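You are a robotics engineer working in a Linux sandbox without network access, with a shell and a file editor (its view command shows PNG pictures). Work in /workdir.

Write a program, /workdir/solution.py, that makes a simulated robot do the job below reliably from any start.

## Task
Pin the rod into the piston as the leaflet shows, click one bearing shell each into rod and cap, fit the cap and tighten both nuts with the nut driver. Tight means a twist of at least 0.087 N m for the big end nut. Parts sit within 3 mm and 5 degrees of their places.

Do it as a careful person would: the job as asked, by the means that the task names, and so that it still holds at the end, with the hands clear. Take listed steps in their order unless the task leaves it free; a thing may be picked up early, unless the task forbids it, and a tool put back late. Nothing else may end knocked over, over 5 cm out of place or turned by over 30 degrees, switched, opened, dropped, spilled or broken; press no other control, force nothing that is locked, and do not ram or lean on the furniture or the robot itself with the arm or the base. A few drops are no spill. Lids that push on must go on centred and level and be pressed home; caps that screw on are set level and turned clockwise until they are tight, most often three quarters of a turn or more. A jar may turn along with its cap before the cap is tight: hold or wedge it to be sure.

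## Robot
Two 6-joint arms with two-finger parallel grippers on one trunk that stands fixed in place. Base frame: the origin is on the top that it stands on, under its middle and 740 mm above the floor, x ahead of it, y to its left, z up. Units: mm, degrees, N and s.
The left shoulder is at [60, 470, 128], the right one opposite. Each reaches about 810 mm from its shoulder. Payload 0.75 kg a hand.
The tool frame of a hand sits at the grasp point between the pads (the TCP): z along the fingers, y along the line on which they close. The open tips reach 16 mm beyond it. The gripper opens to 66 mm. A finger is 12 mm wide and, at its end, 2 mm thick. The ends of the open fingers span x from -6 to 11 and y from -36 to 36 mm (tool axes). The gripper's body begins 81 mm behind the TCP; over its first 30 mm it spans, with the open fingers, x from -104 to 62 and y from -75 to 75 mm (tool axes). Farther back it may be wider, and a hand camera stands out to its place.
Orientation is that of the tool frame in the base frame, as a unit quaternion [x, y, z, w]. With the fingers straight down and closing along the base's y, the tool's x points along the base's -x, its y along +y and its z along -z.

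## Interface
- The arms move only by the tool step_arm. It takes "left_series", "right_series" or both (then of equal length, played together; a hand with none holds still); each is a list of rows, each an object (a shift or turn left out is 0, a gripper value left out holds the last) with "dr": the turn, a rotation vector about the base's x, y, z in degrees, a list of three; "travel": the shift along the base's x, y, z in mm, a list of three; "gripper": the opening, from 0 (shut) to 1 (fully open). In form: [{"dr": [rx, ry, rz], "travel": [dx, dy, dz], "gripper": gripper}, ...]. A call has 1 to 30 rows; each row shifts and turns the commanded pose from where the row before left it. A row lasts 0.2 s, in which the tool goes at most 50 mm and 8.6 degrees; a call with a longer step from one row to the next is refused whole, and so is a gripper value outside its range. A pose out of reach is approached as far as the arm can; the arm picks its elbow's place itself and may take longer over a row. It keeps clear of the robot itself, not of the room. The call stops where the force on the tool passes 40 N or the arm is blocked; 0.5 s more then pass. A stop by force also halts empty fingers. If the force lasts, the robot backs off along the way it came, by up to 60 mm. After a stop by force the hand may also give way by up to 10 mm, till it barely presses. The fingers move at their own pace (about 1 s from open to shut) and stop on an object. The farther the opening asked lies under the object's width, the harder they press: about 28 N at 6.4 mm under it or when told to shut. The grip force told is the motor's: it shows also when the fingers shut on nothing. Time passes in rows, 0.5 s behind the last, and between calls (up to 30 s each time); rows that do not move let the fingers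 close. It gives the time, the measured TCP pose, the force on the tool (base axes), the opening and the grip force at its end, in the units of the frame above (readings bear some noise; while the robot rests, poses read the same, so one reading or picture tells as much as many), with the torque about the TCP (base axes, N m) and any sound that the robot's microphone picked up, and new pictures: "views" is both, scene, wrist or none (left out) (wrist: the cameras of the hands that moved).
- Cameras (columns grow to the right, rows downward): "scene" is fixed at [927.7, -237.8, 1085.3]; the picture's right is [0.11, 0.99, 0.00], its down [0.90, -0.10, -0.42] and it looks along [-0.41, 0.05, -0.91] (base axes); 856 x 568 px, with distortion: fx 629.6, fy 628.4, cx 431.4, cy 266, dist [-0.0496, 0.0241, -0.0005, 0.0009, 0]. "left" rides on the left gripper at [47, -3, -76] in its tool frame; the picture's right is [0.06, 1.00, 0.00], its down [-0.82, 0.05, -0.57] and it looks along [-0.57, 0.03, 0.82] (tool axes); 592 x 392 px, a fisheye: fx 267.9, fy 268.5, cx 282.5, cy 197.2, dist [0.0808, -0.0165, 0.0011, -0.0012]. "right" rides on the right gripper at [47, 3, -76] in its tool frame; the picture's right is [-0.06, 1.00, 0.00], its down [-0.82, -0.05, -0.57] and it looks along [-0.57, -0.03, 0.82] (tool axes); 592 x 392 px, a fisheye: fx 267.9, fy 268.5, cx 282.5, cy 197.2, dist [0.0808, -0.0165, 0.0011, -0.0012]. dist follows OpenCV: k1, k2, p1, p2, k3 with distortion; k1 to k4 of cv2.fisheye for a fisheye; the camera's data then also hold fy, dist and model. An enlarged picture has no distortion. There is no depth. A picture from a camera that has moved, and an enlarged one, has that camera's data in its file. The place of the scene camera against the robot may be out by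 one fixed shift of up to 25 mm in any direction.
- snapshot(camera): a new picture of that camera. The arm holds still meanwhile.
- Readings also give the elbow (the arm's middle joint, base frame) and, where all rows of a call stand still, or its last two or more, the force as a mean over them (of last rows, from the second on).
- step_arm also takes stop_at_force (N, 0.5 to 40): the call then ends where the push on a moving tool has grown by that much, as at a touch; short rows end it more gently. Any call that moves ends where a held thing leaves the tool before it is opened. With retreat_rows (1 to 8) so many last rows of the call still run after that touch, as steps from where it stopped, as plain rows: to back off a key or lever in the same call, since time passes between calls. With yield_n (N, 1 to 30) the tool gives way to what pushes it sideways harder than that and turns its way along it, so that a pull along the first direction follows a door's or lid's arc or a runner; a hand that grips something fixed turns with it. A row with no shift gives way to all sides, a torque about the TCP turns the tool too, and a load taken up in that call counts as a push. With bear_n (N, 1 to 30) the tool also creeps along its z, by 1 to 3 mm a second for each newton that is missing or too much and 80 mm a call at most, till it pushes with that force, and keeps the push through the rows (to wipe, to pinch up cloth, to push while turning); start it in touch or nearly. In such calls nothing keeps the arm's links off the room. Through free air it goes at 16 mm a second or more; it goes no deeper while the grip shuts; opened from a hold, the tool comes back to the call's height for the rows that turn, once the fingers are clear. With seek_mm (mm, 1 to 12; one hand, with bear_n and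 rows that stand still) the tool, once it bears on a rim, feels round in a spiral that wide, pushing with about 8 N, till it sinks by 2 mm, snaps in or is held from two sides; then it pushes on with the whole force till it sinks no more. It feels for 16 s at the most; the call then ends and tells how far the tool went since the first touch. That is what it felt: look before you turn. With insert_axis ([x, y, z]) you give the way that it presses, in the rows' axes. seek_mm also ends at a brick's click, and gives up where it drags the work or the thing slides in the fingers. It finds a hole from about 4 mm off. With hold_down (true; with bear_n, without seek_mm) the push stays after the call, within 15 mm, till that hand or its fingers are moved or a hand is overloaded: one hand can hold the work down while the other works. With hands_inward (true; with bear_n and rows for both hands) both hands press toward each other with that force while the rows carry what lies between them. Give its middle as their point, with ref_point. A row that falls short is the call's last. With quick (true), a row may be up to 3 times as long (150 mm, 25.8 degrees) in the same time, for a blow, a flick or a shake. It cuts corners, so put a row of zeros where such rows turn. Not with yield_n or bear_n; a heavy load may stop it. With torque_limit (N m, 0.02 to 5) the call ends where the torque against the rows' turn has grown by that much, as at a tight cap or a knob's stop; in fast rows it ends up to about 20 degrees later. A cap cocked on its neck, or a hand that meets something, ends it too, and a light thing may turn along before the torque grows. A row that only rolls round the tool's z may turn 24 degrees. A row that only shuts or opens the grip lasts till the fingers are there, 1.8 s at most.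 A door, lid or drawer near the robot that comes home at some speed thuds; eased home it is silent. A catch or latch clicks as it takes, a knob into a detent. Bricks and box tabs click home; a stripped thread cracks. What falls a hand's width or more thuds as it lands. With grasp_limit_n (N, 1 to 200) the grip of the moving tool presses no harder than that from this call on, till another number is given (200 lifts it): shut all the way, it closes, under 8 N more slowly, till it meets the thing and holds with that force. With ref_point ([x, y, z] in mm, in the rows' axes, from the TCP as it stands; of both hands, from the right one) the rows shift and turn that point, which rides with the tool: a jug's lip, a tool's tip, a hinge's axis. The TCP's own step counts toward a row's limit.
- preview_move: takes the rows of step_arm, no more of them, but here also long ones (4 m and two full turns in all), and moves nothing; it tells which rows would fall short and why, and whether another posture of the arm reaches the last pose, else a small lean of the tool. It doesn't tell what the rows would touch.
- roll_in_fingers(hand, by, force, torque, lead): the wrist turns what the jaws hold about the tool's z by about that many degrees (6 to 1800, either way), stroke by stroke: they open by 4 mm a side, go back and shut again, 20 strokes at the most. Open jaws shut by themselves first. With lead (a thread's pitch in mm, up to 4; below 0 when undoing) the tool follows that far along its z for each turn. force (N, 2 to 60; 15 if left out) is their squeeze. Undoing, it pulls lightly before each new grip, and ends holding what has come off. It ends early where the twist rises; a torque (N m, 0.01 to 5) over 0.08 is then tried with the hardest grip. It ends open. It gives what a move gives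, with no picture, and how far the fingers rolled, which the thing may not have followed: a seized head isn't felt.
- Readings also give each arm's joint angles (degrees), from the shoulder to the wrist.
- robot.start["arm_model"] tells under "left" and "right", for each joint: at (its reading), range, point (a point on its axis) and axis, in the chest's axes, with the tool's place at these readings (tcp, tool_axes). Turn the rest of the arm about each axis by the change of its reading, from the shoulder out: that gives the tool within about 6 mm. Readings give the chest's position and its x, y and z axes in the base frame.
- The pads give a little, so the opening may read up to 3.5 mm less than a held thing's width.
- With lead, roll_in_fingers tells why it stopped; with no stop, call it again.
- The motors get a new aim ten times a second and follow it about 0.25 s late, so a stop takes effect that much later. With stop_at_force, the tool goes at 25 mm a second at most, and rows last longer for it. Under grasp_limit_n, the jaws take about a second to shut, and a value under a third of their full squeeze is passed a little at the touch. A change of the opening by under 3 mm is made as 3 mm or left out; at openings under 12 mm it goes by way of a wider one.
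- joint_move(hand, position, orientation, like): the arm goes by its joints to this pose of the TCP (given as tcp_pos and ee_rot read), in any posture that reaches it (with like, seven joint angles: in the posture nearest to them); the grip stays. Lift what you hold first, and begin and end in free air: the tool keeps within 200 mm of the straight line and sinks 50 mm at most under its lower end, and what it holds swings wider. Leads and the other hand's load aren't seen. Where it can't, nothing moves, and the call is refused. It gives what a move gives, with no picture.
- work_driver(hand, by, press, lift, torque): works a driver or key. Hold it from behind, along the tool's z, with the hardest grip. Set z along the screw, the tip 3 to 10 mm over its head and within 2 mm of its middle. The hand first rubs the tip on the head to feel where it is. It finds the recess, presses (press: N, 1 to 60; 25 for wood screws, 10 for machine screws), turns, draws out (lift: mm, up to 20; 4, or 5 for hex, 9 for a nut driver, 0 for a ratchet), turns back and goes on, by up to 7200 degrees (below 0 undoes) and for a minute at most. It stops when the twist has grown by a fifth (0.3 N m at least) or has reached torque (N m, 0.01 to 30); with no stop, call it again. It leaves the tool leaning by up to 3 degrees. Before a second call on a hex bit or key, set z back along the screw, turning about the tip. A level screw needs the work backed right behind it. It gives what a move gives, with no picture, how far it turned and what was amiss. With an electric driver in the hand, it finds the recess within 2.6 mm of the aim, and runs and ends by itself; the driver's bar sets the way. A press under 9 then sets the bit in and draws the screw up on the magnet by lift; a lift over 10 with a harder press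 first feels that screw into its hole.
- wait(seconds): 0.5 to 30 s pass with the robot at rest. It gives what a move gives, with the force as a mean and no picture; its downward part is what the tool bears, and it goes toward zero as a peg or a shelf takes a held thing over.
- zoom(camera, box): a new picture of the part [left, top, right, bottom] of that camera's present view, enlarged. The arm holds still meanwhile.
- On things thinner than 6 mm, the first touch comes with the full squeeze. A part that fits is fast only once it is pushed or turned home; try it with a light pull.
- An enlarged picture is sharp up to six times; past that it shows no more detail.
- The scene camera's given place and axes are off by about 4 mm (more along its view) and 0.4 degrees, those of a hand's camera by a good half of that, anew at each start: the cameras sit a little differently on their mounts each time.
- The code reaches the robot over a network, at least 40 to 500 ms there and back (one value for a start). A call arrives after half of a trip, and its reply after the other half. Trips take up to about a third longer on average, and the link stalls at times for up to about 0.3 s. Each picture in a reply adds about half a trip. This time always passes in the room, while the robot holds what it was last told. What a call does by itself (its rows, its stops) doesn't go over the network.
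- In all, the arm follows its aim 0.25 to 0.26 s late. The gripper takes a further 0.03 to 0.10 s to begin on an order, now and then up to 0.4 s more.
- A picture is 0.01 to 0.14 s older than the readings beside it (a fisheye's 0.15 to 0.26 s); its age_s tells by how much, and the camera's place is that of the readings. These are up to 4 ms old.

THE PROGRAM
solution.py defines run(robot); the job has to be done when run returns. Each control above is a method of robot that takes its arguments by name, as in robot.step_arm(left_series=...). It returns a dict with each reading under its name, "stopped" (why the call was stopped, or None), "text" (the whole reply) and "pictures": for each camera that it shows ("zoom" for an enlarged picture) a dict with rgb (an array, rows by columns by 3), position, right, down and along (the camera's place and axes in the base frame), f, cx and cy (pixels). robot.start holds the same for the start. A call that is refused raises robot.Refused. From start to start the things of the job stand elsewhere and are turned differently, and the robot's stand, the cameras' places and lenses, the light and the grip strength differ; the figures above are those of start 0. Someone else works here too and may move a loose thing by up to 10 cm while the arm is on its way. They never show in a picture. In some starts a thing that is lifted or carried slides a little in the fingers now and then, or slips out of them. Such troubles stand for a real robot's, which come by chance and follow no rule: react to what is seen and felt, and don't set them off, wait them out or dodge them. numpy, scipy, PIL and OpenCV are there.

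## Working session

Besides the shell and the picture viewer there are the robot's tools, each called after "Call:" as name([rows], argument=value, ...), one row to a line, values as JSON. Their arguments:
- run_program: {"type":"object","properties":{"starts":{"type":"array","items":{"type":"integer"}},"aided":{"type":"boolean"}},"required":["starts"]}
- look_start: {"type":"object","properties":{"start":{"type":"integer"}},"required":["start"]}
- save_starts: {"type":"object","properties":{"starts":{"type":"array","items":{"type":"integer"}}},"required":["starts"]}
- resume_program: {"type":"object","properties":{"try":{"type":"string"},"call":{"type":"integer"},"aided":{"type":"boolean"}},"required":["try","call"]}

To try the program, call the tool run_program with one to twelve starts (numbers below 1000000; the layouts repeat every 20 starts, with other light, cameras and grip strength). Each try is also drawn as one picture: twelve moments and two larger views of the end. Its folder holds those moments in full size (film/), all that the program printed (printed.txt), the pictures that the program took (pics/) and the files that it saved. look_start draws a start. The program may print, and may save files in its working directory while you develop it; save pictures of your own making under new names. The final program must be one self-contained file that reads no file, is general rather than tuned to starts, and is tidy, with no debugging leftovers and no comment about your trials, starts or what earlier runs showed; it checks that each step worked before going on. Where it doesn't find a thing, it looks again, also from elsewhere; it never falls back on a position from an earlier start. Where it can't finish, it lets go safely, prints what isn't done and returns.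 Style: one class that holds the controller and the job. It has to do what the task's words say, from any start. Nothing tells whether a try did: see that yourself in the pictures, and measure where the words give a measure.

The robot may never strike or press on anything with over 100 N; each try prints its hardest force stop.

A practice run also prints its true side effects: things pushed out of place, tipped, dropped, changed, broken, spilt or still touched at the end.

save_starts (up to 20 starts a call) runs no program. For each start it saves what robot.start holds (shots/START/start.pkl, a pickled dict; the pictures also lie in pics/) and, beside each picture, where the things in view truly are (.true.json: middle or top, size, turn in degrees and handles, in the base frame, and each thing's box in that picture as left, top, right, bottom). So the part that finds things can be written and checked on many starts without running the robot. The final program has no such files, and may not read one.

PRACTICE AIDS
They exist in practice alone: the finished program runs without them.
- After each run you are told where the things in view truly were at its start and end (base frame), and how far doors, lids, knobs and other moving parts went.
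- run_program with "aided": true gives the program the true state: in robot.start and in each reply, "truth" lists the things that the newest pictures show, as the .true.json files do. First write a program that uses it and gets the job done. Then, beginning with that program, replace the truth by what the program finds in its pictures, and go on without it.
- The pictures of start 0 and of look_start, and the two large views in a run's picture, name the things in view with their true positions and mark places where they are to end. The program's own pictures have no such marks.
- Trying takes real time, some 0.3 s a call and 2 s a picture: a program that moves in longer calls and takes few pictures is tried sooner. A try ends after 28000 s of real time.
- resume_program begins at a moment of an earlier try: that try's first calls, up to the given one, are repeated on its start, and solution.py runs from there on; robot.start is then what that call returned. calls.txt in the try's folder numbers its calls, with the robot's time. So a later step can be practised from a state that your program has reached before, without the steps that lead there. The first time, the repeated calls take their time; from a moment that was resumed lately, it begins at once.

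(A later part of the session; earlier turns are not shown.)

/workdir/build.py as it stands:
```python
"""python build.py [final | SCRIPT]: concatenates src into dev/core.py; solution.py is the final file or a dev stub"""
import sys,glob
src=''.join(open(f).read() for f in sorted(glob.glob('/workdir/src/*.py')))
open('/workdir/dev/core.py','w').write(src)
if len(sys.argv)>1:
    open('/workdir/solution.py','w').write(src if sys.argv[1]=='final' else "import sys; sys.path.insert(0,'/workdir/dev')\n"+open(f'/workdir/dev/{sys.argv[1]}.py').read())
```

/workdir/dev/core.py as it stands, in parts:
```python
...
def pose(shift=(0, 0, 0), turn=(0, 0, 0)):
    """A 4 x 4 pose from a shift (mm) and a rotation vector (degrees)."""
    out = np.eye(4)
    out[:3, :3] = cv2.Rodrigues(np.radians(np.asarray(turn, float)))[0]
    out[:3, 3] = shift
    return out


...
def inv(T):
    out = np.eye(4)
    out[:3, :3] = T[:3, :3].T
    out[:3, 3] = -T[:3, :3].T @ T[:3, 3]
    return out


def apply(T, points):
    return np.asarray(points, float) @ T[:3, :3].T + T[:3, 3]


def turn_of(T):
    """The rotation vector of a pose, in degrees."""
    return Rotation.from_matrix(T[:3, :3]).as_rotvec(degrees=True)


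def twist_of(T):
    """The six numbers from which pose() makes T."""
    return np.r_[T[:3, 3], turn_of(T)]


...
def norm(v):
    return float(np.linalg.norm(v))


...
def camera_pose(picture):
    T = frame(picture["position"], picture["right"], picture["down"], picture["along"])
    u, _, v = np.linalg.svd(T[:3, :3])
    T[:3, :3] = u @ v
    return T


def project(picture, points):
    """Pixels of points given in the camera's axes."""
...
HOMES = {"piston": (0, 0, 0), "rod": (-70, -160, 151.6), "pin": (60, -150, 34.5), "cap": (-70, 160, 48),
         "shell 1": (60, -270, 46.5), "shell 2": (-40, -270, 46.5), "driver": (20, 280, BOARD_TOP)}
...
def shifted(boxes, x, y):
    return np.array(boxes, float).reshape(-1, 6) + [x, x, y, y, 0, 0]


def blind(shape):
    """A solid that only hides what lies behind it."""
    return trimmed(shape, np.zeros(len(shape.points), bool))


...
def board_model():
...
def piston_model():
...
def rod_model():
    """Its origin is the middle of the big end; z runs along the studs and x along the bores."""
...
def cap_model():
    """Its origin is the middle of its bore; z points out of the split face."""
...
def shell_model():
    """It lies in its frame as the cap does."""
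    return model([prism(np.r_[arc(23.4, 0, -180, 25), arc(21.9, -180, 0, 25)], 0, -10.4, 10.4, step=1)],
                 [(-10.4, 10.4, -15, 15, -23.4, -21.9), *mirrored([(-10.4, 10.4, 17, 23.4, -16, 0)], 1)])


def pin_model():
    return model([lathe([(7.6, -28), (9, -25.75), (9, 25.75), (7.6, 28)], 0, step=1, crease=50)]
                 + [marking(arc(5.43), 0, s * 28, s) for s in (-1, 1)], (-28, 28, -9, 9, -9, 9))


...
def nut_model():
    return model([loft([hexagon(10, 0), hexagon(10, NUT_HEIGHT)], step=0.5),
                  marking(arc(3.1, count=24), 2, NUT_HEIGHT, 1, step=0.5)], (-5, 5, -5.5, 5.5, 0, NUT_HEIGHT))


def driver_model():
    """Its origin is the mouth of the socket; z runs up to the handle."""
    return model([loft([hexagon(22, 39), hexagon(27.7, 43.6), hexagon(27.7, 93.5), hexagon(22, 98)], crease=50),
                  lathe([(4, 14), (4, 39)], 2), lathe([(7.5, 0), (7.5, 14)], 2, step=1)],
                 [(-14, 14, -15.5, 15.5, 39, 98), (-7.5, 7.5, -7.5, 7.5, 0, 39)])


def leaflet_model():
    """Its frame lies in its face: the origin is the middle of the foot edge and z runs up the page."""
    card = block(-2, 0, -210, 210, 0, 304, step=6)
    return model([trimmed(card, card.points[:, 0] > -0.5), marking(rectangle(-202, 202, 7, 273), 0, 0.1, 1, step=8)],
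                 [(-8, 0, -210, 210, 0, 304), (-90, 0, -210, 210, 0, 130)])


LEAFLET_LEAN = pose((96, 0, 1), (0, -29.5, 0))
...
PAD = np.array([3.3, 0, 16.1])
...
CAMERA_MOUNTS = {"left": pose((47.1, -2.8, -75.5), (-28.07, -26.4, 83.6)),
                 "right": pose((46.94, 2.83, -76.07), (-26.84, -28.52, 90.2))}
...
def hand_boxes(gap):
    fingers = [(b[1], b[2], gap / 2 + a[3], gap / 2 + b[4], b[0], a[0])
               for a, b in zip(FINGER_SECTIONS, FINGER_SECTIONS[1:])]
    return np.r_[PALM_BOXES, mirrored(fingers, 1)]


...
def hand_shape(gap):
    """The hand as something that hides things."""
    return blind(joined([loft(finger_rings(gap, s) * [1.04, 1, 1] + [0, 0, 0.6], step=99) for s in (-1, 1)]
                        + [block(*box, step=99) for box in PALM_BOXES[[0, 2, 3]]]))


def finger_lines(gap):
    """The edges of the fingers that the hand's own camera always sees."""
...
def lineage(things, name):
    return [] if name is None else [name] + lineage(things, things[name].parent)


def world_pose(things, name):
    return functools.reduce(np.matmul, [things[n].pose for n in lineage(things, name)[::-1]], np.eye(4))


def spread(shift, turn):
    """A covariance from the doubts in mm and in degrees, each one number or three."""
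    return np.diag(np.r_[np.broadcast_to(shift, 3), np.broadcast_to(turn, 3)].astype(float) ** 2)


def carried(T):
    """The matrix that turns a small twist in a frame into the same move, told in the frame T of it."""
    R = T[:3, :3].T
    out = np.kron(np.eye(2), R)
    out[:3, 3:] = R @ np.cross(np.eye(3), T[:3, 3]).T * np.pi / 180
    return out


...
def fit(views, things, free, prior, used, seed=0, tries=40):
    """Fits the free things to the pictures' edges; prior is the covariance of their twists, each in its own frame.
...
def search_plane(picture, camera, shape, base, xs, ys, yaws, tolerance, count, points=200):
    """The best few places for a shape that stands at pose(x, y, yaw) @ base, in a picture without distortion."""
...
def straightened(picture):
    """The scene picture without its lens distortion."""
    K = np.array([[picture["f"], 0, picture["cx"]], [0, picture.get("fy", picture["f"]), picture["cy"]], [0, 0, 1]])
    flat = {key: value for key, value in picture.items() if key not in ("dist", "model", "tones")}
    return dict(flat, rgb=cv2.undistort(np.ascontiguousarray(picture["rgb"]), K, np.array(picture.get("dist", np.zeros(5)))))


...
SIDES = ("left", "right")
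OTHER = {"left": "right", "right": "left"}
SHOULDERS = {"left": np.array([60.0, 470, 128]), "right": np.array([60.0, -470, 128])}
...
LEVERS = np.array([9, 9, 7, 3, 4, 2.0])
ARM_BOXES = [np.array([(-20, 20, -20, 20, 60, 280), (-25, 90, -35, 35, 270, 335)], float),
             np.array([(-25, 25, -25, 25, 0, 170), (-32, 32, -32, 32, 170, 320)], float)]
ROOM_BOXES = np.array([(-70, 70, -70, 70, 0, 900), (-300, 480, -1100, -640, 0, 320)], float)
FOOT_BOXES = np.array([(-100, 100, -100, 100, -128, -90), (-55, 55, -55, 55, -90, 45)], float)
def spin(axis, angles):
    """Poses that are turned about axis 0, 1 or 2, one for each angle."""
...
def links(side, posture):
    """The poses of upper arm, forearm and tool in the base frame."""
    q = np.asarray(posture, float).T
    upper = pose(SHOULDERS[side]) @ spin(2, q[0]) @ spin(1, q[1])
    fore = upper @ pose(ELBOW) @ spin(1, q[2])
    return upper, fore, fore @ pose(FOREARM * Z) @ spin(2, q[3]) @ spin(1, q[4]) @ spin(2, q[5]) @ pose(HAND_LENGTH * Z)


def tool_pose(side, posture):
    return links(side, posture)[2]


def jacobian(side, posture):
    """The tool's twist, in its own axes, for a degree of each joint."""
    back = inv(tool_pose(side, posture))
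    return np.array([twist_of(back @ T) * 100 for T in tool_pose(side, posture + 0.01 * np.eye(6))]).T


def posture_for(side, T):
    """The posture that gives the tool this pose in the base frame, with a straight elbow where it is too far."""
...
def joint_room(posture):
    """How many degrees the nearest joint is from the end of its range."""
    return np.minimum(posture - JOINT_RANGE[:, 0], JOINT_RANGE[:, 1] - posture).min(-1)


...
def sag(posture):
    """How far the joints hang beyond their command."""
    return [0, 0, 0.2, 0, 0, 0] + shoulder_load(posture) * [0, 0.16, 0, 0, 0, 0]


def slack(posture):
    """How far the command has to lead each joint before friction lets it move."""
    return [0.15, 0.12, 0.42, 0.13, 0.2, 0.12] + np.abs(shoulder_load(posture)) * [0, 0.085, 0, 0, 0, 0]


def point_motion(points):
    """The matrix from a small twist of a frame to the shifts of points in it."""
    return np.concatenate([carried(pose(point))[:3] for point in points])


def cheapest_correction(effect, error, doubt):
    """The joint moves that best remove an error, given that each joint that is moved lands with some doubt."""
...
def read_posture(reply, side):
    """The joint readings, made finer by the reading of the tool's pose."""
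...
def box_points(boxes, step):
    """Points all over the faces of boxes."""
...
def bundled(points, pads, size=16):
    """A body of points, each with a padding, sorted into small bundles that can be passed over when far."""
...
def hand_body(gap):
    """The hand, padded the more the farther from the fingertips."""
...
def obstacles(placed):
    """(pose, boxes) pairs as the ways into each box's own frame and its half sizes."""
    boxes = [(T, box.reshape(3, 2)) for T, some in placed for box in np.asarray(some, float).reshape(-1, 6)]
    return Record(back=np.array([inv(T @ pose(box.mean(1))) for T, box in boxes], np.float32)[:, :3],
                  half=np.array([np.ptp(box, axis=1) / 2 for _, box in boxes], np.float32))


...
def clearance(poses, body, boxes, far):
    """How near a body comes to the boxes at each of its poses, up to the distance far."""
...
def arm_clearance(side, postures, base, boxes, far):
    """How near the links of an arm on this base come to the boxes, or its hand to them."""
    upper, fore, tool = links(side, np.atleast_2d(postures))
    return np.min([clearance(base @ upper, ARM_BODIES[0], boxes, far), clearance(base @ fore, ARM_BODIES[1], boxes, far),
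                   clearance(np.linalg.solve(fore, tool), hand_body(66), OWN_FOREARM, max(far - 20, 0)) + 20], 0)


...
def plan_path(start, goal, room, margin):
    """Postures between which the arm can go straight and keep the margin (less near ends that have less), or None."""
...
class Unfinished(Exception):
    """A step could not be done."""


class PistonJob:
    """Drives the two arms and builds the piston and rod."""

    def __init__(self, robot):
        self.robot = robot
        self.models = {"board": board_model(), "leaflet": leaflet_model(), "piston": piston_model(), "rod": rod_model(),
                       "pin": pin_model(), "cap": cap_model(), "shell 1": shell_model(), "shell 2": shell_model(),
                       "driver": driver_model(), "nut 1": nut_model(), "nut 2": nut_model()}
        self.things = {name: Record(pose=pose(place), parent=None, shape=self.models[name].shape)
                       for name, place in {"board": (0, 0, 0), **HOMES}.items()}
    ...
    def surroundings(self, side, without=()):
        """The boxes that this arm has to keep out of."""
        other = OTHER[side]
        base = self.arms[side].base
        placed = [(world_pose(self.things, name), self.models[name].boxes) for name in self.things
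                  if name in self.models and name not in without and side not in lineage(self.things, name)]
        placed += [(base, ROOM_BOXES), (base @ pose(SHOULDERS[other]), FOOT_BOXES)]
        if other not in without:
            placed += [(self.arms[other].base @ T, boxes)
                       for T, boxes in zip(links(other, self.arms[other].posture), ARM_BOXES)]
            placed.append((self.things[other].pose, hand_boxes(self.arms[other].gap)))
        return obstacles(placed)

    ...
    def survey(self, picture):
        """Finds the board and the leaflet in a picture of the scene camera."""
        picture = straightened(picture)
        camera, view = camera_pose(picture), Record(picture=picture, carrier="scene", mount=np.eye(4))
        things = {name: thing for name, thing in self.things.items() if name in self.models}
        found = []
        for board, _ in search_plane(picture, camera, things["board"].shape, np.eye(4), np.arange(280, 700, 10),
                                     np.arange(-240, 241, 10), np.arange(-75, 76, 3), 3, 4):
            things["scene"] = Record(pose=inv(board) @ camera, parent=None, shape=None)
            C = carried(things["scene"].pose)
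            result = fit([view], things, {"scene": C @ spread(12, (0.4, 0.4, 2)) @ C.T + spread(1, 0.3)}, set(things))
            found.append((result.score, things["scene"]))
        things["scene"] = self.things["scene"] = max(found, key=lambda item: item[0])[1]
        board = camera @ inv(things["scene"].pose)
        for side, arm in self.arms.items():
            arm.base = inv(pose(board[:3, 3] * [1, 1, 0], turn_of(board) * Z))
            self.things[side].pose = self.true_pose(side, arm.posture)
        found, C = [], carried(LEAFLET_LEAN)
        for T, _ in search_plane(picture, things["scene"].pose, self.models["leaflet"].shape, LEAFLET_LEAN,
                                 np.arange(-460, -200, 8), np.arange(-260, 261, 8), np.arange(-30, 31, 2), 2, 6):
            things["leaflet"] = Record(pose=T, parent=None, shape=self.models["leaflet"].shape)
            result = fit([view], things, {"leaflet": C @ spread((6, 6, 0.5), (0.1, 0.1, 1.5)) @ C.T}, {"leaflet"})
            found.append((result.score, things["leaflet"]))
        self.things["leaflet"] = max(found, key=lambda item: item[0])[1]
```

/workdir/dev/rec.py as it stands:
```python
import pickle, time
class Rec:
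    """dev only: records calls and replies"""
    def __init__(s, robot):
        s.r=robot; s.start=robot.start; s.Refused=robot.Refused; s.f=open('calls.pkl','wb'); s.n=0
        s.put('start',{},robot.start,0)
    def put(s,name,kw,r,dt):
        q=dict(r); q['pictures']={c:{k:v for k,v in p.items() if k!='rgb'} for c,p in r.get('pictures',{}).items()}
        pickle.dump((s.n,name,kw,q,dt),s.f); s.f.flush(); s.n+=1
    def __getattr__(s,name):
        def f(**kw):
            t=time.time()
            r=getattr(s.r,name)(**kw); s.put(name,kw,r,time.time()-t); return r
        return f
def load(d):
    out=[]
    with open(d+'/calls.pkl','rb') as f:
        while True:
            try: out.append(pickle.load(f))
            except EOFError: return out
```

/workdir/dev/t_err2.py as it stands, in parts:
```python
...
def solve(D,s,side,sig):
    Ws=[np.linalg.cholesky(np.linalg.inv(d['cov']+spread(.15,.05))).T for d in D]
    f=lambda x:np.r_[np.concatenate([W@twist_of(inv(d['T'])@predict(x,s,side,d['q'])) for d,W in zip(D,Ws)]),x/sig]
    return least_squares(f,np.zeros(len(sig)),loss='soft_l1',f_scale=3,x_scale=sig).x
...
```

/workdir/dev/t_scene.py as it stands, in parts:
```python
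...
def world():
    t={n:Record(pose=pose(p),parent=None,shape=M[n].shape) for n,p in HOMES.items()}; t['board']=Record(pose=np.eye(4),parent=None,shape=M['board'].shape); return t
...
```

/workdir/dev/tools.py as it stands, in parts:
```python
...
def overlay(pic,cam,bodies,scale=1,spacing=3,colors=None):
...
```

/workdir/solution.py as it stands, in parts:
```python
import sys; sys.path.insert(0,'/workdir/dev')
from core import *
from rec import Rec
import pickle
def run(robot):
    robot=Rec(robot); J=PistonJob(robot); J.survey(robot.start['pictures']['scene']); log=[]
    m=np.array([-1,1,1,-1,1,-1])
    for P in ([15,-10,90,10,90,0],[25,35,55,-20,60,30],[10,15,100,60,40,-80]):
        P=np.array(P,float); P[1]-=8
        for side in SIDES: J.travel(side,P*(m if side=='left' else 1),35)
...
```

View /workdir/pics/m.png

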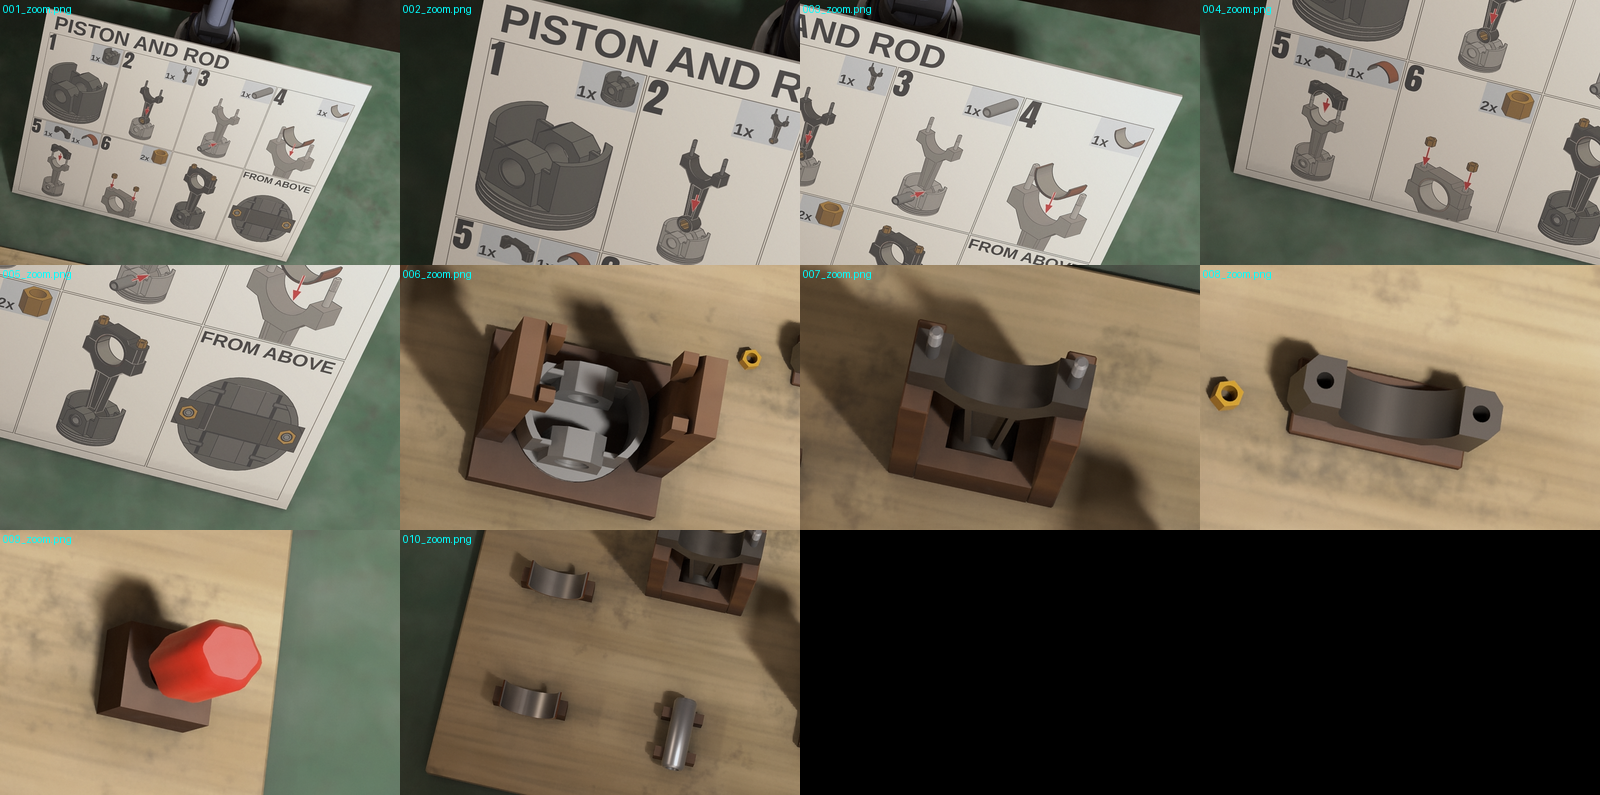

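```bash
cd /workdir; head -5 runs/011_start2/calls.txt; tail -2 runs/011_start2/calls.txt | cut -c1-200; python - <<'E'
import sys; sys.path.insert(0,'dev')
from rec import load
c=load('runs/011_start2'); print(c[-1][0], c[0][3]['text'][-600:]); print(c[3][3]['text'][:900])
import json,glob
for f in ['runs/002_start2/pics/006_zoom.json']+sorted(glob.glob('runs/010_start0/pics/*zoom.json'))[:1]+['runs/010_start0/pics/000_left.json']: print(open(f).read()[:600])
E
cat dev/x_creep.py
```

```text
1 6.2 s step_arm
2 11.1 s step_arm
3 12.8 s step_arm
4 13.6 s step_arm
5 14.4 s step_arm
83 230.8 s step_arm
84 237.4 s step_arm
84 1]
left_ft_force: [0.1, 0.8, 0.4]
left_moment: [0.02, 0.0, -0.03]
left_finger_gap: 65.9
left_gripper_force: 0.1
left_joint angles: [-42.5, 1.7, 0.0, 88.1, -0.1, 91.8, -42.3]
left_elbow: [111.0, 515.9, 426.0]
right_tcp_pos: [323.3, -720.2, 227.7]
right_ee_rot: [0.002, 1.0, 0.011, -0.011]
right_ft_force: [0.3, -0.4, -0.5]
right_moment: [-0.02, 0.05, 0.0]
right_finger_gap: 65.9
right_gripper_force: 0.0
right_joint angles: [-43.5, 1.9, 0.0, 87.9, -0.1, 92.1, -43.3]
right_elbow: [110.0, -518.1, 426.0]
chest position: [-0.0, 0.0, 128.0]
chest axes: [[1.0, 0.0, 0.0], [0.0, 1.0, 0.0], [0.0, 0.0, 1.0]]
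t: 12.8
left_tcp_pos: [360.5, 370.8, 334.7]
left_ee_rot: [0.147, 0.978, -0.072, 0.128]
left_ft_force: [-4.6, 1.5, -6.0]
left_moment: [-0.12, -0.21, 0.01]
left_finger_gap: 65.9
left_gripper_force: 0.1
left_joint angles: [14.0, -15.5, 0.0, 87.5, 6.7, 92.5, -1.9]
left_elbow: [38.0, 476.0, 432.9]
right_tcp_pos: [349.3, -341.2, 339.0]
right_ee_rot: [-0.136, 0.977, 0.12, 0.116]
right_ft_force: [-5.0, -1.9, -6.4]
right_moment: [-0.02, -0.23, -0.07]
right_finger_gap: 65.9
right_gripper_force: 0.0
right_joint angles: [16.8, -15.5, 0.0, 87.1, 11.5, 92.9, 3.1]
right_elbow: [37.8, -476.8, 433.0]
left joints allow a turn about the tool's z of: [170.0, -170.0]
right joints allow a turn about the tool's z of: [170.0, -170.0]
chest position: [-0.0, 0.0, 128.0]
chest axes: [[1.0, 0.0, 0.0], [0.0, 1.0, 0.0], [0.0, 0.0, 1.0]]
{"position": [850.8, -152.3, 1333.2], "right": [-0.2136, 0.9769, 0.0], "down": [0.9435, 0.2063, -0.2593], "along": [-0.2533, -0.0554, -0.9658], "f": 4792.6, "cx": -538.5, "cy": -25.3, "age_s": 0.099}
{"position": [399.6, 28.8, 230.3], "right": [-0.5131, 0.7142, -0.476], "down": [0.124, 0.6105, 0.7823], "along": [0.8494, 0.3424, -0.4018], "f": 326.0, "cx": 279.8, "cy": 335.2, "age_s": 0.166}
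{"position": [258.9, 172.7, 314.1], "right": [-0.0548, 0.9985, 0.0088], "down": [0.8236, 0.0402, 0.5658], "along": [0.5646, 0.0382, -0.8245], "f": 267.9, "cx": 282.5, "cy": 197.2, "fy": 268.5, "dist": [0.0808, -0.0165, 0.0011, -0.0012], "model": "fisheye", "age_s": 0.183}
from core import *
from rec import Rec
import pickle
def run(robot):
    robot=Rec(robot); J=PistonJob(robot); J.survey(robot.start['pictures']['scene']); log=[]
    m=np.array([-1,1,1,-1,1,-1])
    for P in ([15,-10,90,10,90,0],[25,35,55,-20,60,30],[10,15,100,60,40,-80]):
        P=np.array(P,float); P[1]-=8
        for side in SIDES: J.travel(side,P*(m if side=='left' else 1),35)
        for s in (1,-1):
            kw={}
            for side,arm in J.arms.items():
                T=tool_pose(side,posture_for(side,arm.command)+s*np.array([1.5,2.5,-2.5,2.5,2.5,2.5]))
                kw[side+'_series']=[{'travel':list((T[:3,3]-arm.command[:3,3])/5),'dr':list(turn_of(T@inv(arm.command))/5)}]*5; arm.command=T
            R=[robot.step_arm(**kw)]
            for n in (1,1,1,1,3,3,8,8,20,20,30,30): R.append(robot.step_arm(left_series=[{}]*n,right_series=[{}]*n))
            J.take_in(R[-1]); log.append([(r['t'],read_posture(r,'left'),read_posture(r,'right')) for r in R])
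    pickle.dump(log,open('log.pkl','wb'))
```

```bash
cd /workdir; cat > src/e_job.py <<'E'


# ---------------------------------------------------------------- the job

PARTS = ("piston", "rod", "pin", "cap", "shell 1", "shell 2", "driver", "nut 1", "nut 2")
HOME_DOUBTS = {"piston": spread((0.3, 0.3, 0.1), (0.1, 0.1, 1)), "rod": spread((0.7, 0.7, 0.2), (0.4, 0.4, 1.5)),
               "pin": spread((1.5, 0.2, 0.2), (0.01, 0.2, 0.2)), "cap": spread((0.8, 0.8, 0.2), (1, 0.3, 1.5)),
               "shell 1": spread((0.8, 0.2, 0.2), (2, 1, 1)), "shell 2": spread((0.8, 0.2, 0.2), (2, 1, 1)),
               "driver": spread((0.5, 0.5, 0.1), (0.7, 0.7, 5))}
ARM_DOUBTS = {"base": spread((15, 15, 3), (0.4, 0.4, 1)), "joints": spread((1, 0.6, 0.6), (3.5, 2.2, 3.5)),
              "rest": spread(0.4, (0.17, 0.17, 0.3)), "camera": spread(2.2, 0.2)}
PARKING = {"left": np.array([-25.0, -20, 90, 0, 100, 0]), "right": np.array([25.0, -20, 90, 0, 100, 0])}
FINGERTIPS = np.array([PAD + [0, 8, 0], PAD - [0, 8, 0], PAD - 15 * Z])


class Unfinished(Exception):
    """A step could not be done."""


def hand_poses(point, tilt, heading, roll=0, depth=5):
    """Poses of the tool whose pads have the point so deep between them, for each tilt from straight down."""
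    out = spin(2, heading) @ spin(1, 180 - np.asarray(tilt, float)) @ spin(2, roll) @ pose(depth * Z - PAD)
    out[..., :3, 3] += point
    return out


def backed(T, distance):
    """The pose of a tool that has backed away along its fingers."""
    return T @ pose(-distance * Z)


def short_of(have, want, scale):
    return (np.maximum(want - have, 0) / scale) ** 2


class PistonJob:
    """Drives the two arms and builds the piston and rod."""

    def __init__(self, robot):
        self.robot = robot
        self.lenses = robot.start["pictures"]
        self.models = {"board": board_model(), "leaflet": leaflet_model(), "piston": piston_model(), "rod": rod_model(),
                       "pin": pin_model(), "cap": cap_model(), "shell 1": shell_model(), "shell 2": shell_model(),
                       "driver": driver_model(), "nut 1": nut_model(), "nut 2": nut_model()}
        self.things = {name: Record(pose=pose(place), parent=None, shape=self.models[name].shape)
                       for name, place in {"board": (0, 0, 0), **HOMES}.items()}
        doubts = {**dict.fromkeys((*PARTS, "scene camera"), spread(1, 1)), **HOME_DOUBTS,
                  **{f"{side} {key}": doubt for side in SIDES for key, doubt in ARM_DOUBTS.items()}}
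        self.slots = {name: slice(6 * k, 6 * k + 6) for k, name in enumerate(doubts)}
        self.doubt = block_diag(*doubts.values())
        self.arms = {}
        for side in SIDES:
            posture = read_posture(robot.start, side)
            self.arms[side] = Record(posture=posture, command=tool_pose(side, posture - sag(posture)), base=np.eye(4),
                                     offsets=np.zeros(6), rest=np.zeros(6), bias=np.zeros(6), play=np.zeros(6))
            self.things[side] = Record(pose=np.eye(4), parent=None, shape=None)
            self.things[side + " camera"] = Record(pose=CAMERA_MOUNTS[side], parent=side, shape=None)
        self.take_in(robot.start)

    # ------------------------------------------------------------ what is known, and how well

    def take_in(self, reply):
        """Notes the readings. What the arm's model leaves unexplained is forgotten as the arm moves on."""
        for side, arm in self.arms.items():
            posture, slot = read_posture(reply, side), self.slots[side + " rest"]
            kept = np.exp(-norm((posture - arm.posture) * LEVERS) / 200)
            self.doubt[slot] *= kept
            self.doubt[:, slot] *= kept
            self.doubt[slot, slot] += (1 - kept ** 2) * ARM_DOUBTS["rest"]
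            arm.posture, arm.rest, arm.gap = posture, arm.rest * kept, reply[side + "_finger_gap"]
            arm.force = np.array(reply[side + "_ft_force"])
            self.things[side].pose = self.true_pose(side, posture)
            self.things[side].shape = hand_shape(round(arm.gap))
        return reply

    def true_pose(self, side, posture):
        arm = self.arms[side]
        return arm.base @ tool_pose(side, posture + arm.offsets) @ pose(*arm.rest.reshape(2, 3))

    def posture(self, side, T):
        """The readings at which the tool truly has this pose."""
        arm = self.arms[side]
        return posture_for(side, inv(arm.base) @ T @ inv(pose(*arm.rest.reshape(2, 3)))) - arm.offsets

    def where(self, name):
        return world_pose(self.things, name)

    def holder(self, name):
        """The hand that carries a thing, or None."""
        return next((side for side in SIDES if side in lineage(self.things, name)), None)

    def twist_rows(self, name):
        """How the twist of a thing or a tool depends on all that is in doubt."""
        rows = np.zeros((6, len(self.doubt)))
        if name in SIDES:
            posture = self.arms[name].posture + self.arms[name].offsets
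            rows[:, self.slots[name + " base"]] = carried(tool_pose(name, posture))
            rows[:, self.slots[name + " joints"]] = jacobian(name, posture)
            name += " rest"
        rows[:, self.slots[name]] = np.eye(6)
        return rows

    def learn(self, free, result):
        """Takes in what a fit found out about the free things."""
        rows = np.concatenate([self.twist_rows(name) for name in free])
        prior = rows @ self.doubt @ rows.T
        gain = np.linalg.solve(prior, rows @ self.doubt).T
        self.doubt = self.doubt - gain @ (prior - result.covariance) @ gain.T
        self.doubt = (self.doubt + self.doubt.T) / 2
        step = {name: (gain @ result.twists)[slot] for name, slot in self.slots.items()}
        for name in set(step) & set(self.things):
            self.things[name].pose = self.things[name].pose @ pose(*step[name].reshape(2, 3))
        for side, arm in self.arms.items():
            arm.base = arm.base @ pose(*step[side + " base"].reshape(2, 3))
            arm.offsets, arm.rest = arm.offsets + step[side + " joints"], arm.rest + step[side + " rest"]
            self.things[side].pose = self.true_pose(side, arm.posture)

    def put(self, name, T, doubt, parent=None):
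        """Notes that a thing has this pose on its parent, or in the world."""
        self.things[name] = Record(pose=T, parent=parent, shape=self.models[name].shape if name in self.models else None)
        slot = self.slots[name]
        self.doubt[slot], self.doubt[:, slot] = 0, 0
        self.doubt[slot, slot] = doubt

    def unsettle(self, name, doubt):
        """Notes that a thing may have shifted."""
        self.doubt[self.slots[name], self.slots[name]] += doubt

    # ------------------------------------------------------------ looking

    def survey(self):
        """Finds the board and the leaflet with the scene camera."""
        picture = straightened(self.robot.snapshot(camera="scene")["pictures"]["scene"])
        camera, views = camera_pose(picture), [Record(picture=picture, carrier="scene camera", mount=np.eye(4))]
        things = {name: thing for name, thing in self.things.items() if name in self.models}
        found = []
        for board, _ in search_plane(picture, camera, things["board"].shape, np.eye(4), np.arange(280, 700, 10),
                                     np.arange(-240, 241, 10), np.arange(-75, 76, 3), 3, 4):
            things["scene camera"] = Record(pose=inv(board) @ camera, parent=None, shape=None)
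            C = carried(things["scene camera"].pose)
            found.append(fit(views, things, ["scene camera"], C @ spread(12, (0.4, 0.4, 2)) @ C.T + spread(1, 0.3), set(things)))
        best = max(found, key=lambda result: result.score)
        self.put("scene camera", best.poses["scene camera"], 4 * best.covariance)
        things["scene camera"] = self.things["scene camera"]
        board = camera @ inv(things["scene camera"].pose)
        for side, arm in self.arms.items():
            arm.base = inv(pose(board[:3, 3] * [1, 1, 0], turn_of(board) * Z))
            self.things[side].pose = self.true_pose(side, arm.posture)
        found, C, shape = [], carried(LEAFLET_LEAN), self.models["leaflet"].shape
        for T, _ in search_plane(picture, things["scene camera"].pose, shape, LEAFLET_LEAN, np.arange(-460, -200, 8),
                                 np.arange(-260, 261, 8), np.arange(-30, 31, 2), 2, 6):
            things["leaflet"] = Record(pose=T, parent=None, shape=shape)
            found.append(fit(views, things, ["leaflet"], C @ spread((6, 6, 0.5), (0.1, 0.1, 1.5)) @ C.T, {"leaflet"}))
        self.things["leaflet"] = Record(pose=max(found, key=lambda result: result.score).poses["leaflet"],
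                                        parent=None, shape=shape)

    def find_mount(self, side, picture):
        """Learns from the hand's own fingers where its camera sits."""
        camera = side + " camera"
        things = {side: Record(pose=np.eye(4), parent=None, shape=finger_lines(self.arms[side].gap)),
                  camera: self.things[camera]}
        slot = self.slots[camera]
        result = fit([Record(picture=picture, carrier=camera, mount=np.eye(4))], things, [camera],
                     self.doubt[slot, slot], {side}, tries=100)
        if result.match[side][0] > 0.7:
            self.learn([camera], result)
            self.unsettle(camera, spread(0.12, 0.02))

    def view(self, camera, points=None):
        """A new picture of a camera, enlarged on these points of the world."""
        lens = self.lenses[camera]
        if points is None:
            picture = self.robot.snapshot(camera=camera)["pictures"][camera]
        else:
            size = np.array(lens["rgb"].shape[1::-1])
            pixels = project(lens, apply(inv(self.where(camera + " camera")), points)).clip(0, size)
            half = np.maximum(np.ptp(pixels, axis=0).max() / 2 + 6, size / 12 if camera == "scene" else 55)
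            half = np.minimum(half, size / 2 if camera == "scene" else 170)
            middle = ((pixels.min(0) + pixels.max(0)) / 2).clip(half, size - half)
            box = np.r_[middle - half, middle + half].round().astype(int).tolist()
            picture = self.robot.zoom(camera=camera, box=box)["pictures"]["zoom"]
        return Record(picture=picture, carrier=camera + " camera", mount=np.eye(4))

    def corners(self, name):
        return apply(self.where(name), box_points(self.models[name].boxes, 999))

    def recognise(self, views, names, marks=("board",), least=0.6):
        """Fits the named things, and the cameras to the marks; learns from it if they all show as they should."""
        seen = [*names, *(view.carrier for view in views)]
        free = list(dict.fromkeys(link for name in seen for link in lineage(self.things, name)))
        for name in names:
            self.unsettle(name, spread(0.06, 0.06))
        rows = np.concatenate([self.twist_rows(name) for name in free])
        prior, best = rows @ self.doubt @ rows.T, None
        for seed in range(6):
            result = fit(views, self.things, free, prior, {*names, *marks}, seed)
            best = result if best is None or result.score > best.score else best
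            shares = [best.match.get(name, (0, 0))[0] for name in names or marks]
            if min(shares) > least + 0.15:
                break
        self.last_fit = best
        if min(shares) > least:
            self.learn(free, best)
        return min(shares) > least

    def look(self, cameras, names, points=None, **options):
        """Takes enlarged pictures of the named things and learns where they are; tells whether they were there."""
        points = np.concatenate([self.corners(name) for name in names]) if points is None else points
        return self.recognise([self.view(camera, points) for camera in cameras], names, **options)

    # ------------------------------------------------------------ moving

    def play(self, side, commands, gap=None, **options):
        """Sends commanded postures as rows; returns the last reply, early if a call was stopped."""
        arm, rows = self.arms[side], []
        for T in tool_pose(side, np.array(commands)):
            travel, turn = T[:3, 3] - arm.command[:3, 3], turn_of(T @ inv(arm.command))
            count = int(max(norm(travel) / 48, norm(turn) / 8.3)) + 1
            travel, turn = np.round(travel / count, 1), np.round(turn / count, 2)
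            still = norm(travel) < 0.15 and norm(turn) < 0.025
            rows += [{} if still else {"travel": travel.tolist(), "dr": turn.tolist()} for _ in range(count)]
            if not still:
                arm.command = pose(arm.command[:3, 3] + count * travel, turn_of(pose(turn=count * turn) @ arm.command))
        if gap is not None:
            rows[0]["gripper"] = float(np.clip(gap / 66, 0, 1))
        for part in np.array_split(rows, -(-len(rows) // 30)):
            reply = self.take_in(self.robot.step_arm(**{side + "_series": list(part)}, **options))
            if reply["stopped"]:
                arm.command = tool_pose(side, arm.posture)
                break
        return reply

    def drive(self, side, way, free=True, rest=2, **options):
        """Takes the arm through these postures, one a row, leading each joint by its slack.

        It ends with the joints amid their slack, where they do not creep. In free air it learns from where it ends.
        """
        arm, way = self.arms[side], np.array(way)
        heading = np.sign(np.round(np.diff(np.r_[[arm.posture], way], axis=0), 3))
        middle = way - sag(way) + arm.bias
        commands = middle + heading * (slack(way) + arm.play)
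        reply = self.play(side, [*commands, *[commands[-1]] * rest, middle[-1]], **options)
        if free and not reply["stopped"]:
            miss = ((way[-1] - arm.posture) * (heading[-1] != 0)).clip(-1, 1)
            arm.bias = arm.bias + 0.4 * miss
            arm.play = (arm.play + 0.2 * miss * heading[-1]).clip(-0.5 * slack(way[-1]), slack(way[-1]))
        return reply

    def follow(self, side, corners, step, **options):
        """Goes through these postures at about step mm a row, easing in and out."""
        corners = np.array([self.arms[side].posture, *corners])
        lengths = np.r_[0, np.cumsum(np.linalg.norm(np.diff(corners, axis=0) * LEVERS, axis=1))]
        share = np.linspace(0, 1, int(lengths[-1] / step * 1.3) + 2)[1:]
        share = share - 0.12 * np.sin(2 * np.pi * share)
        return self.drive(side, np.array([np.interp(share * lengths[-1], lengths, q) for q in corners.T]).T, **options)

    def glide(self, side, goal, step=8, **options):
        """Moves the tool along a straight line to a pose."""
        start = self.things[side].pose
        shift, turn = goal[:3, 3] - start[:3, 3], turn_of(goal @ inv(start))
        way = [pose(start[:3, 3] + share * shift) @ pose(turn=share * turn) @ pose(turn=turn_of(start))
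               for share in np.linspace(0, 1, 7)[1:]]
        return self.follow(side, self.posture(side, np.array(way)), step, **options)

    def settle(self, side, goal, tolerance=0.5, points=FINGERTIPS, weights=(1, 1, 1), tries=6, **options):
        """Corrects the arm till the points, told in the tool's axes, lie as they do at the goal.

        The weights tell how much a miss counts along each axis of the world. Returns the miss that is left.
        """
        arm = self.arms[side]
        motion = np.kron(np.eye(len(points)), np.diag(weights) @ goal[:3, :3]) @ point_motion(points)
        for attempt in range(tries + 1):
            error = self.posture(side, goal) - arm.posture
            effect = motion @ jacobian(side, arm.posture + arm.offsets)
            miss = np.linalg.norm((effect @ error).reshape(-1, 3), axis=1).max()
            if miss < tolerance or attempt == tries:
                return miss
            moves = cheapest_correction(effect, error, lambda moves: 0.035 + 0.05 * np.abs(moves))
            self.drive(side, [arm.posture + moves], **options)

    def fingers(self, side, gap, force=200):
        """Opens or shuts the fingers; returns their gap."""
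        self.take_in(self.robot.step_arm(**{side + "_series": [{"gripper": float(np.clip(gap / 66, 0, 1))}]},
                                         grasp_limit_n=force))
        return self.arms[side].gap

    # ------------------------------------------------------------ keeping clear

    def surroundings(self, side, without=()):
        """The boxes that this arm has to keep out of."""
        other, base = OTHER[side], self.arms[side].base
        placed = [(self.where(name), self.models[name].boxes) for name in self.things if name in self.models
                  and self.holder(name) != side and not set(without) & set(lineage(self.things, name))]
        placed += [(base, ROOM_BOXES), (base @ pose(SHOULDERS[other]), FOOT_BOXES)]
        if other not in without:
            arm = self.arms[other]
            placed += [(arm.base @ T, boxes) for T, boxes in zip(links(other, arm.posture + arm.offsets), ARM_BOXES)]
            placed.append((self.things[other].pose, hand_boxes(arm.gap)))
        return obstacles(placed)

    def travel(self, side, goal, gap=None, margin=20, **options):
        """Goes to a pose or a posture through free air."""
        arm, boxes = self.arms[side], self.surroundings(side)
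        bodies = [(np.eye(4), hand_body(round(width))) for width in {arm.gap, arm.gap if gap is None else gap}]
        bodies += [(inv(self.things[side].pose) @ self.where(name), bundled(box_points(self.models[name].boxes, 9), 0.0))
                   for name in PARTS if name in self.things and self.holder(name) == side]

        def room(postures):
            tools = self.true_pose(side, postures)
            return np.min([arm_clearance(side, postures + arm.offsets, arm.base, boxes, margin + 1)]
                          + [clearance(tools @ T, body, boxes, margin + 1) for T, body in bodies], 0)

        goal = goal if goal.ndim == 1 else self.posture(side, goal)
        path = plan_path(arm.posture, goal, room, margin) or plan_path(arm.posture, goal, room, margin / 3)
        if path is None:
            raise Unfinished(f"there is no free way for the {side} arm")
        if self.follow(side, path[1:], 45, gap=gap, **options)["stopped"]:
            raise Unfinished(f"the {side} arm met something on its way")

    def park(self, side):
        if norm(self.arms[side].posture - PARKING[side]) > 5:
            self.travel(side, PARKING[side], margin=30)

    def strain(self, side, poses, gap, without=(), limit=60):
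        """How awkward each pose of the tool is: near the end of a joint's range, or near something."""
        arm, boxes = self.arms[side], self.surroundings(side, (OTHER[side], *without))
        postures = self.posture(side, poses)
        room = joint_room(postures)
        cost = short_of(room, 9, 5) + short_of(room, 1, 0.15)
        near = cost < limit
        if near.any():
            cost[near] += short_of(clearance(poses[near], hand_body(gap), boxes, 3), 3, 0.8)
            near = cost < limit
        if near.any():
            cost[near] += short_of(arm_clearance(side, postures[near] + arm.offsets, arm.base, boxes, 18), 18, 6)
        return cost

    def calibrate(self, side):
        """Learns how the arm's readings are off, from a few views of the board."""
        arm, dice = self.arms[side], np.random.default_rng(1)
        for distance, swing, roll in ((230, 0, 0), (200, 35, 30), (170, -35, -30), (150, 0, 0)):
            spot = np.array([-20, 60 if side == "left" else -60, 70])
            out = spot - apply(arm.base, SHOULDERS[side])
            heading = np.degrees(np.arctan2(out[1], out[0])) + swing + dice.normal(0, 12, 200)
            poses = hand_poses(spot, dice.uniform(15, 60, 200), heading, roll) @ pose((distance / 3, 0, -distance))
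            cost = self.strain(side, poses, 66) + short_of(clearance(poses, hand_body(66), self.surroundings(side), 45), 45, 8)
            self.travel(side, poses[cost.argmin()], margin=35)
            self.recognise([self.view(side)], (), ("board", *HOMES))
E
python build.py; cat > dev/dv.py <<'E'
"""dev wrapper: logging, checkpoints, overlays"""
import pickle, time, os, glob
from tools import *
from rec import Rec
import core
np.set_printoptions(precision=2,suppress=True,linewidth=200)
class Dev(PistonJob):
    overlays=True
    def log(s,*a):
        with open('log.txt','a') as f: print(f'[{s.robot.n-1} t{getattr(s,"t",0):.0f}]',*a,file=f)
    def take_in(s,r):
        s.t=r['t']; s.reply=r
        if r.get('stopped'): s.log('STOP',r['stopped'])
        return super().take_in(r)
    def recognise(s,views,names,marks=('board',),**o):
        before={n:s.things[n].pose for n in s.things}; t=time.process_time()
        ok=super().recognise(views,names,marks,**o); f=s.last_fit
        s.log('look',[v.carrier for v in views],'ok' if ok else 'FAIL',{n:(round(a,2),b) for n,(a,b) in f.match.items()},f'{time.process_time()-t:.1f}s')
        for k,n in enumerate(f.poses):
            if n!='scene camera' and np.abs(f.twists[6*k:6*k+6]).max()>0.25: s.log('     ',n,f.twists[6*k:6*k+6])
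        if s.overlays:
            th={n:Record(**vars(t)) for n,t in s.things.items()}
            for n in f.poses: th[n].pose=f.poses[n]
            for v in views:
                order=[*names,*marks]; order+=[n for n in th if th[n].shape is not None and n not in order]
                B=[(th[n].shape if n in (*names,*marks) else blind(th[n].shape),world_pose(th,n)) for n in order]
                im=np.concatenate([v.picture['rgb'],overlay(v.picture,world_pose(th,v.carrier),B,1,6)],1)
                Image.fromarray(im).save(f'look_{s.robot.n-1:04d}_{v.carrier.split()[0]}.jpg',quality=88)
        return ok
    def settle(s,side,goal,*a,**o):
        n=s.robot.n; m=super().settle(side,goal,*a,**o); s.log('settle',side,f'{m:.2f} in {s.robot.n-n}'); return m
    def save(s,tag):
        d={k:v for k,v in vars(s).items() if k not in('robot','reply','models','last_fit')}
        pickle.dump(d,open(f'ck_{tag}.pkl','wb')); print('checkpoint',tag,'call',s.robot.n-1,f't {s.t:.0f}'); s.log('checkpoint',tag)
    def off(s,side,goal): return twist_of(inv(goal)@s.things[side].pose)
    def shot(s,camera,points=None,tag=''):
        v=s.view(camera,points); Image.fromarray(v.picture['rgb']).save(f'shot_{s.robot.n-1:04d}_{camera}{tag}.jpg',quality=90); return v
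def begin(robot,ck=None):
    robot=Rec(robot); J=Dev(robot)
    if ck:
        d=pickle.load(open(ck,'rb')); vars(J).update(d)
        robot.n=int([l for l in open(os.path.dirname(ck)+'/log.txt') if 'checkpoint '+os.path.basename(ck)[3:-4] in l][0][1:].split()[0])+1
        for n in J.things:
            if n in J.models: J.things[n].shape=J.models[n].shape
    return J
E
cat > dev/x1.py <<'E'
from dv import *
def run(robot):
    J=begin(robot); J.survey()
    for side in SIDES: J.find_mount(side,robot.start['pictures'][side])
    for side in SIDES: J.park(side)
    for side in SIDES:
        J.calibrate(side); a=J.arms[side]; J.log(side,'offsets',a.offsets,'base',twist_of(inv(a.base)),'cam',J.things[side+' camera'].pose[:3,3])
        J.park(side)
    J.save('cal')
    dice=np.random.default_rng(0)
    for side,spot,hd in (('left',(0,40,260),-45),('right',(0,-100,240),45)):
        for k in range(8):
            T=hand_poses(np.array(spot)+dice.normal(size=3)*8,55+dice.normal()*3,hd+dice.normal()*3)
            (J.travel if k==0 else J.glide)(side,T); e=J.off(side,T)
            J.settle(side,T,0.45); e2=J.off(side,T); J.take_in(J.robot.wait(seconds=3))
            J.log('after glide',e,'settled',e2,'3s',J.off(side,T)[:3],'bias',J.arms[side].bias,'play',J.arms[side].play)
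        J.recognise([J.view(side)],(),('board',*HOMES))
        J.park(side)
E
python build.py x1
```

```text
(no output)
```

Call:
run_program(starts=[0])

```text
start 0: the program ran to its end; ended at 344 s after 140 calls; force stops 0; side effects: none; picture: runs/012_start0/film.png
truly, at the start (base frame, mm): forged piston rod middle [485.0, -130.0, 100.0], turned 90.0 degrees; wrist pin middle [615.0, -120.0, 35.0], turned 90.0 degrees; big end cap middle [485.0, 190.0, 34.0], turned 90.0 degrees; bearing shell middle [615.0, -240.0, 35.0], turned 90.0 degrees; bearing shell middle [515.0, -240.0, 35.0], turned 90.0 degrees; big end nut middle [395.0, 108.0, 20.0], turned 117.0 degrees; big end nut middle [457.0, 264.0, 20.0], turned -54.0 degrees; mailer leaflet middle [233.0, -860.0, 173.0], turned 90.0 degrees; piston leaflet middle [243.0, -34.0, 133.0], turned 90.0 degrees; stubby nut driver middle [575.0, 310.0, 64.0], turned 90.0 degrees; piston parts board middle [535.0, 30.0, 81.0], turned 90.0 degrees; slipper piston middle [555.0, 30.0, 41.0], turned 90.0 degrees; cylinder head leaflet middle [27.0, -860.0, 173.0], turned 90.0 degrees
truly, at the end (base frame, mm): forged piston rod middle [485.0, -130.0, 100.0], turned 90.0 degrees; wrist pin middle [615.0, -120.0, 35.0], turned 90.0 degrees; big end cap middle [485.0, 190.0, 34.0], turned 90.0 degrees; bearing shell middle [615.0, -240.0, 35.0], turned 90.0 degrees; bearing shell middle [515.0, -240.0, 35.0], turned 90.0 degrees; big end nut middle [395.0, 108.0, 20.0], turned 117.0 degrees; big end nut middle [457.0, 264.0, 20.0], turned -54.0 degrees; stubby nut driver middle [575.0, 310.0, 64.0], turned 90.0 degrees; piston leaflet middle [243.0, -34.0, 133.0], turned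 90.0 degrees
checkpoint cal call 21 t 64
```

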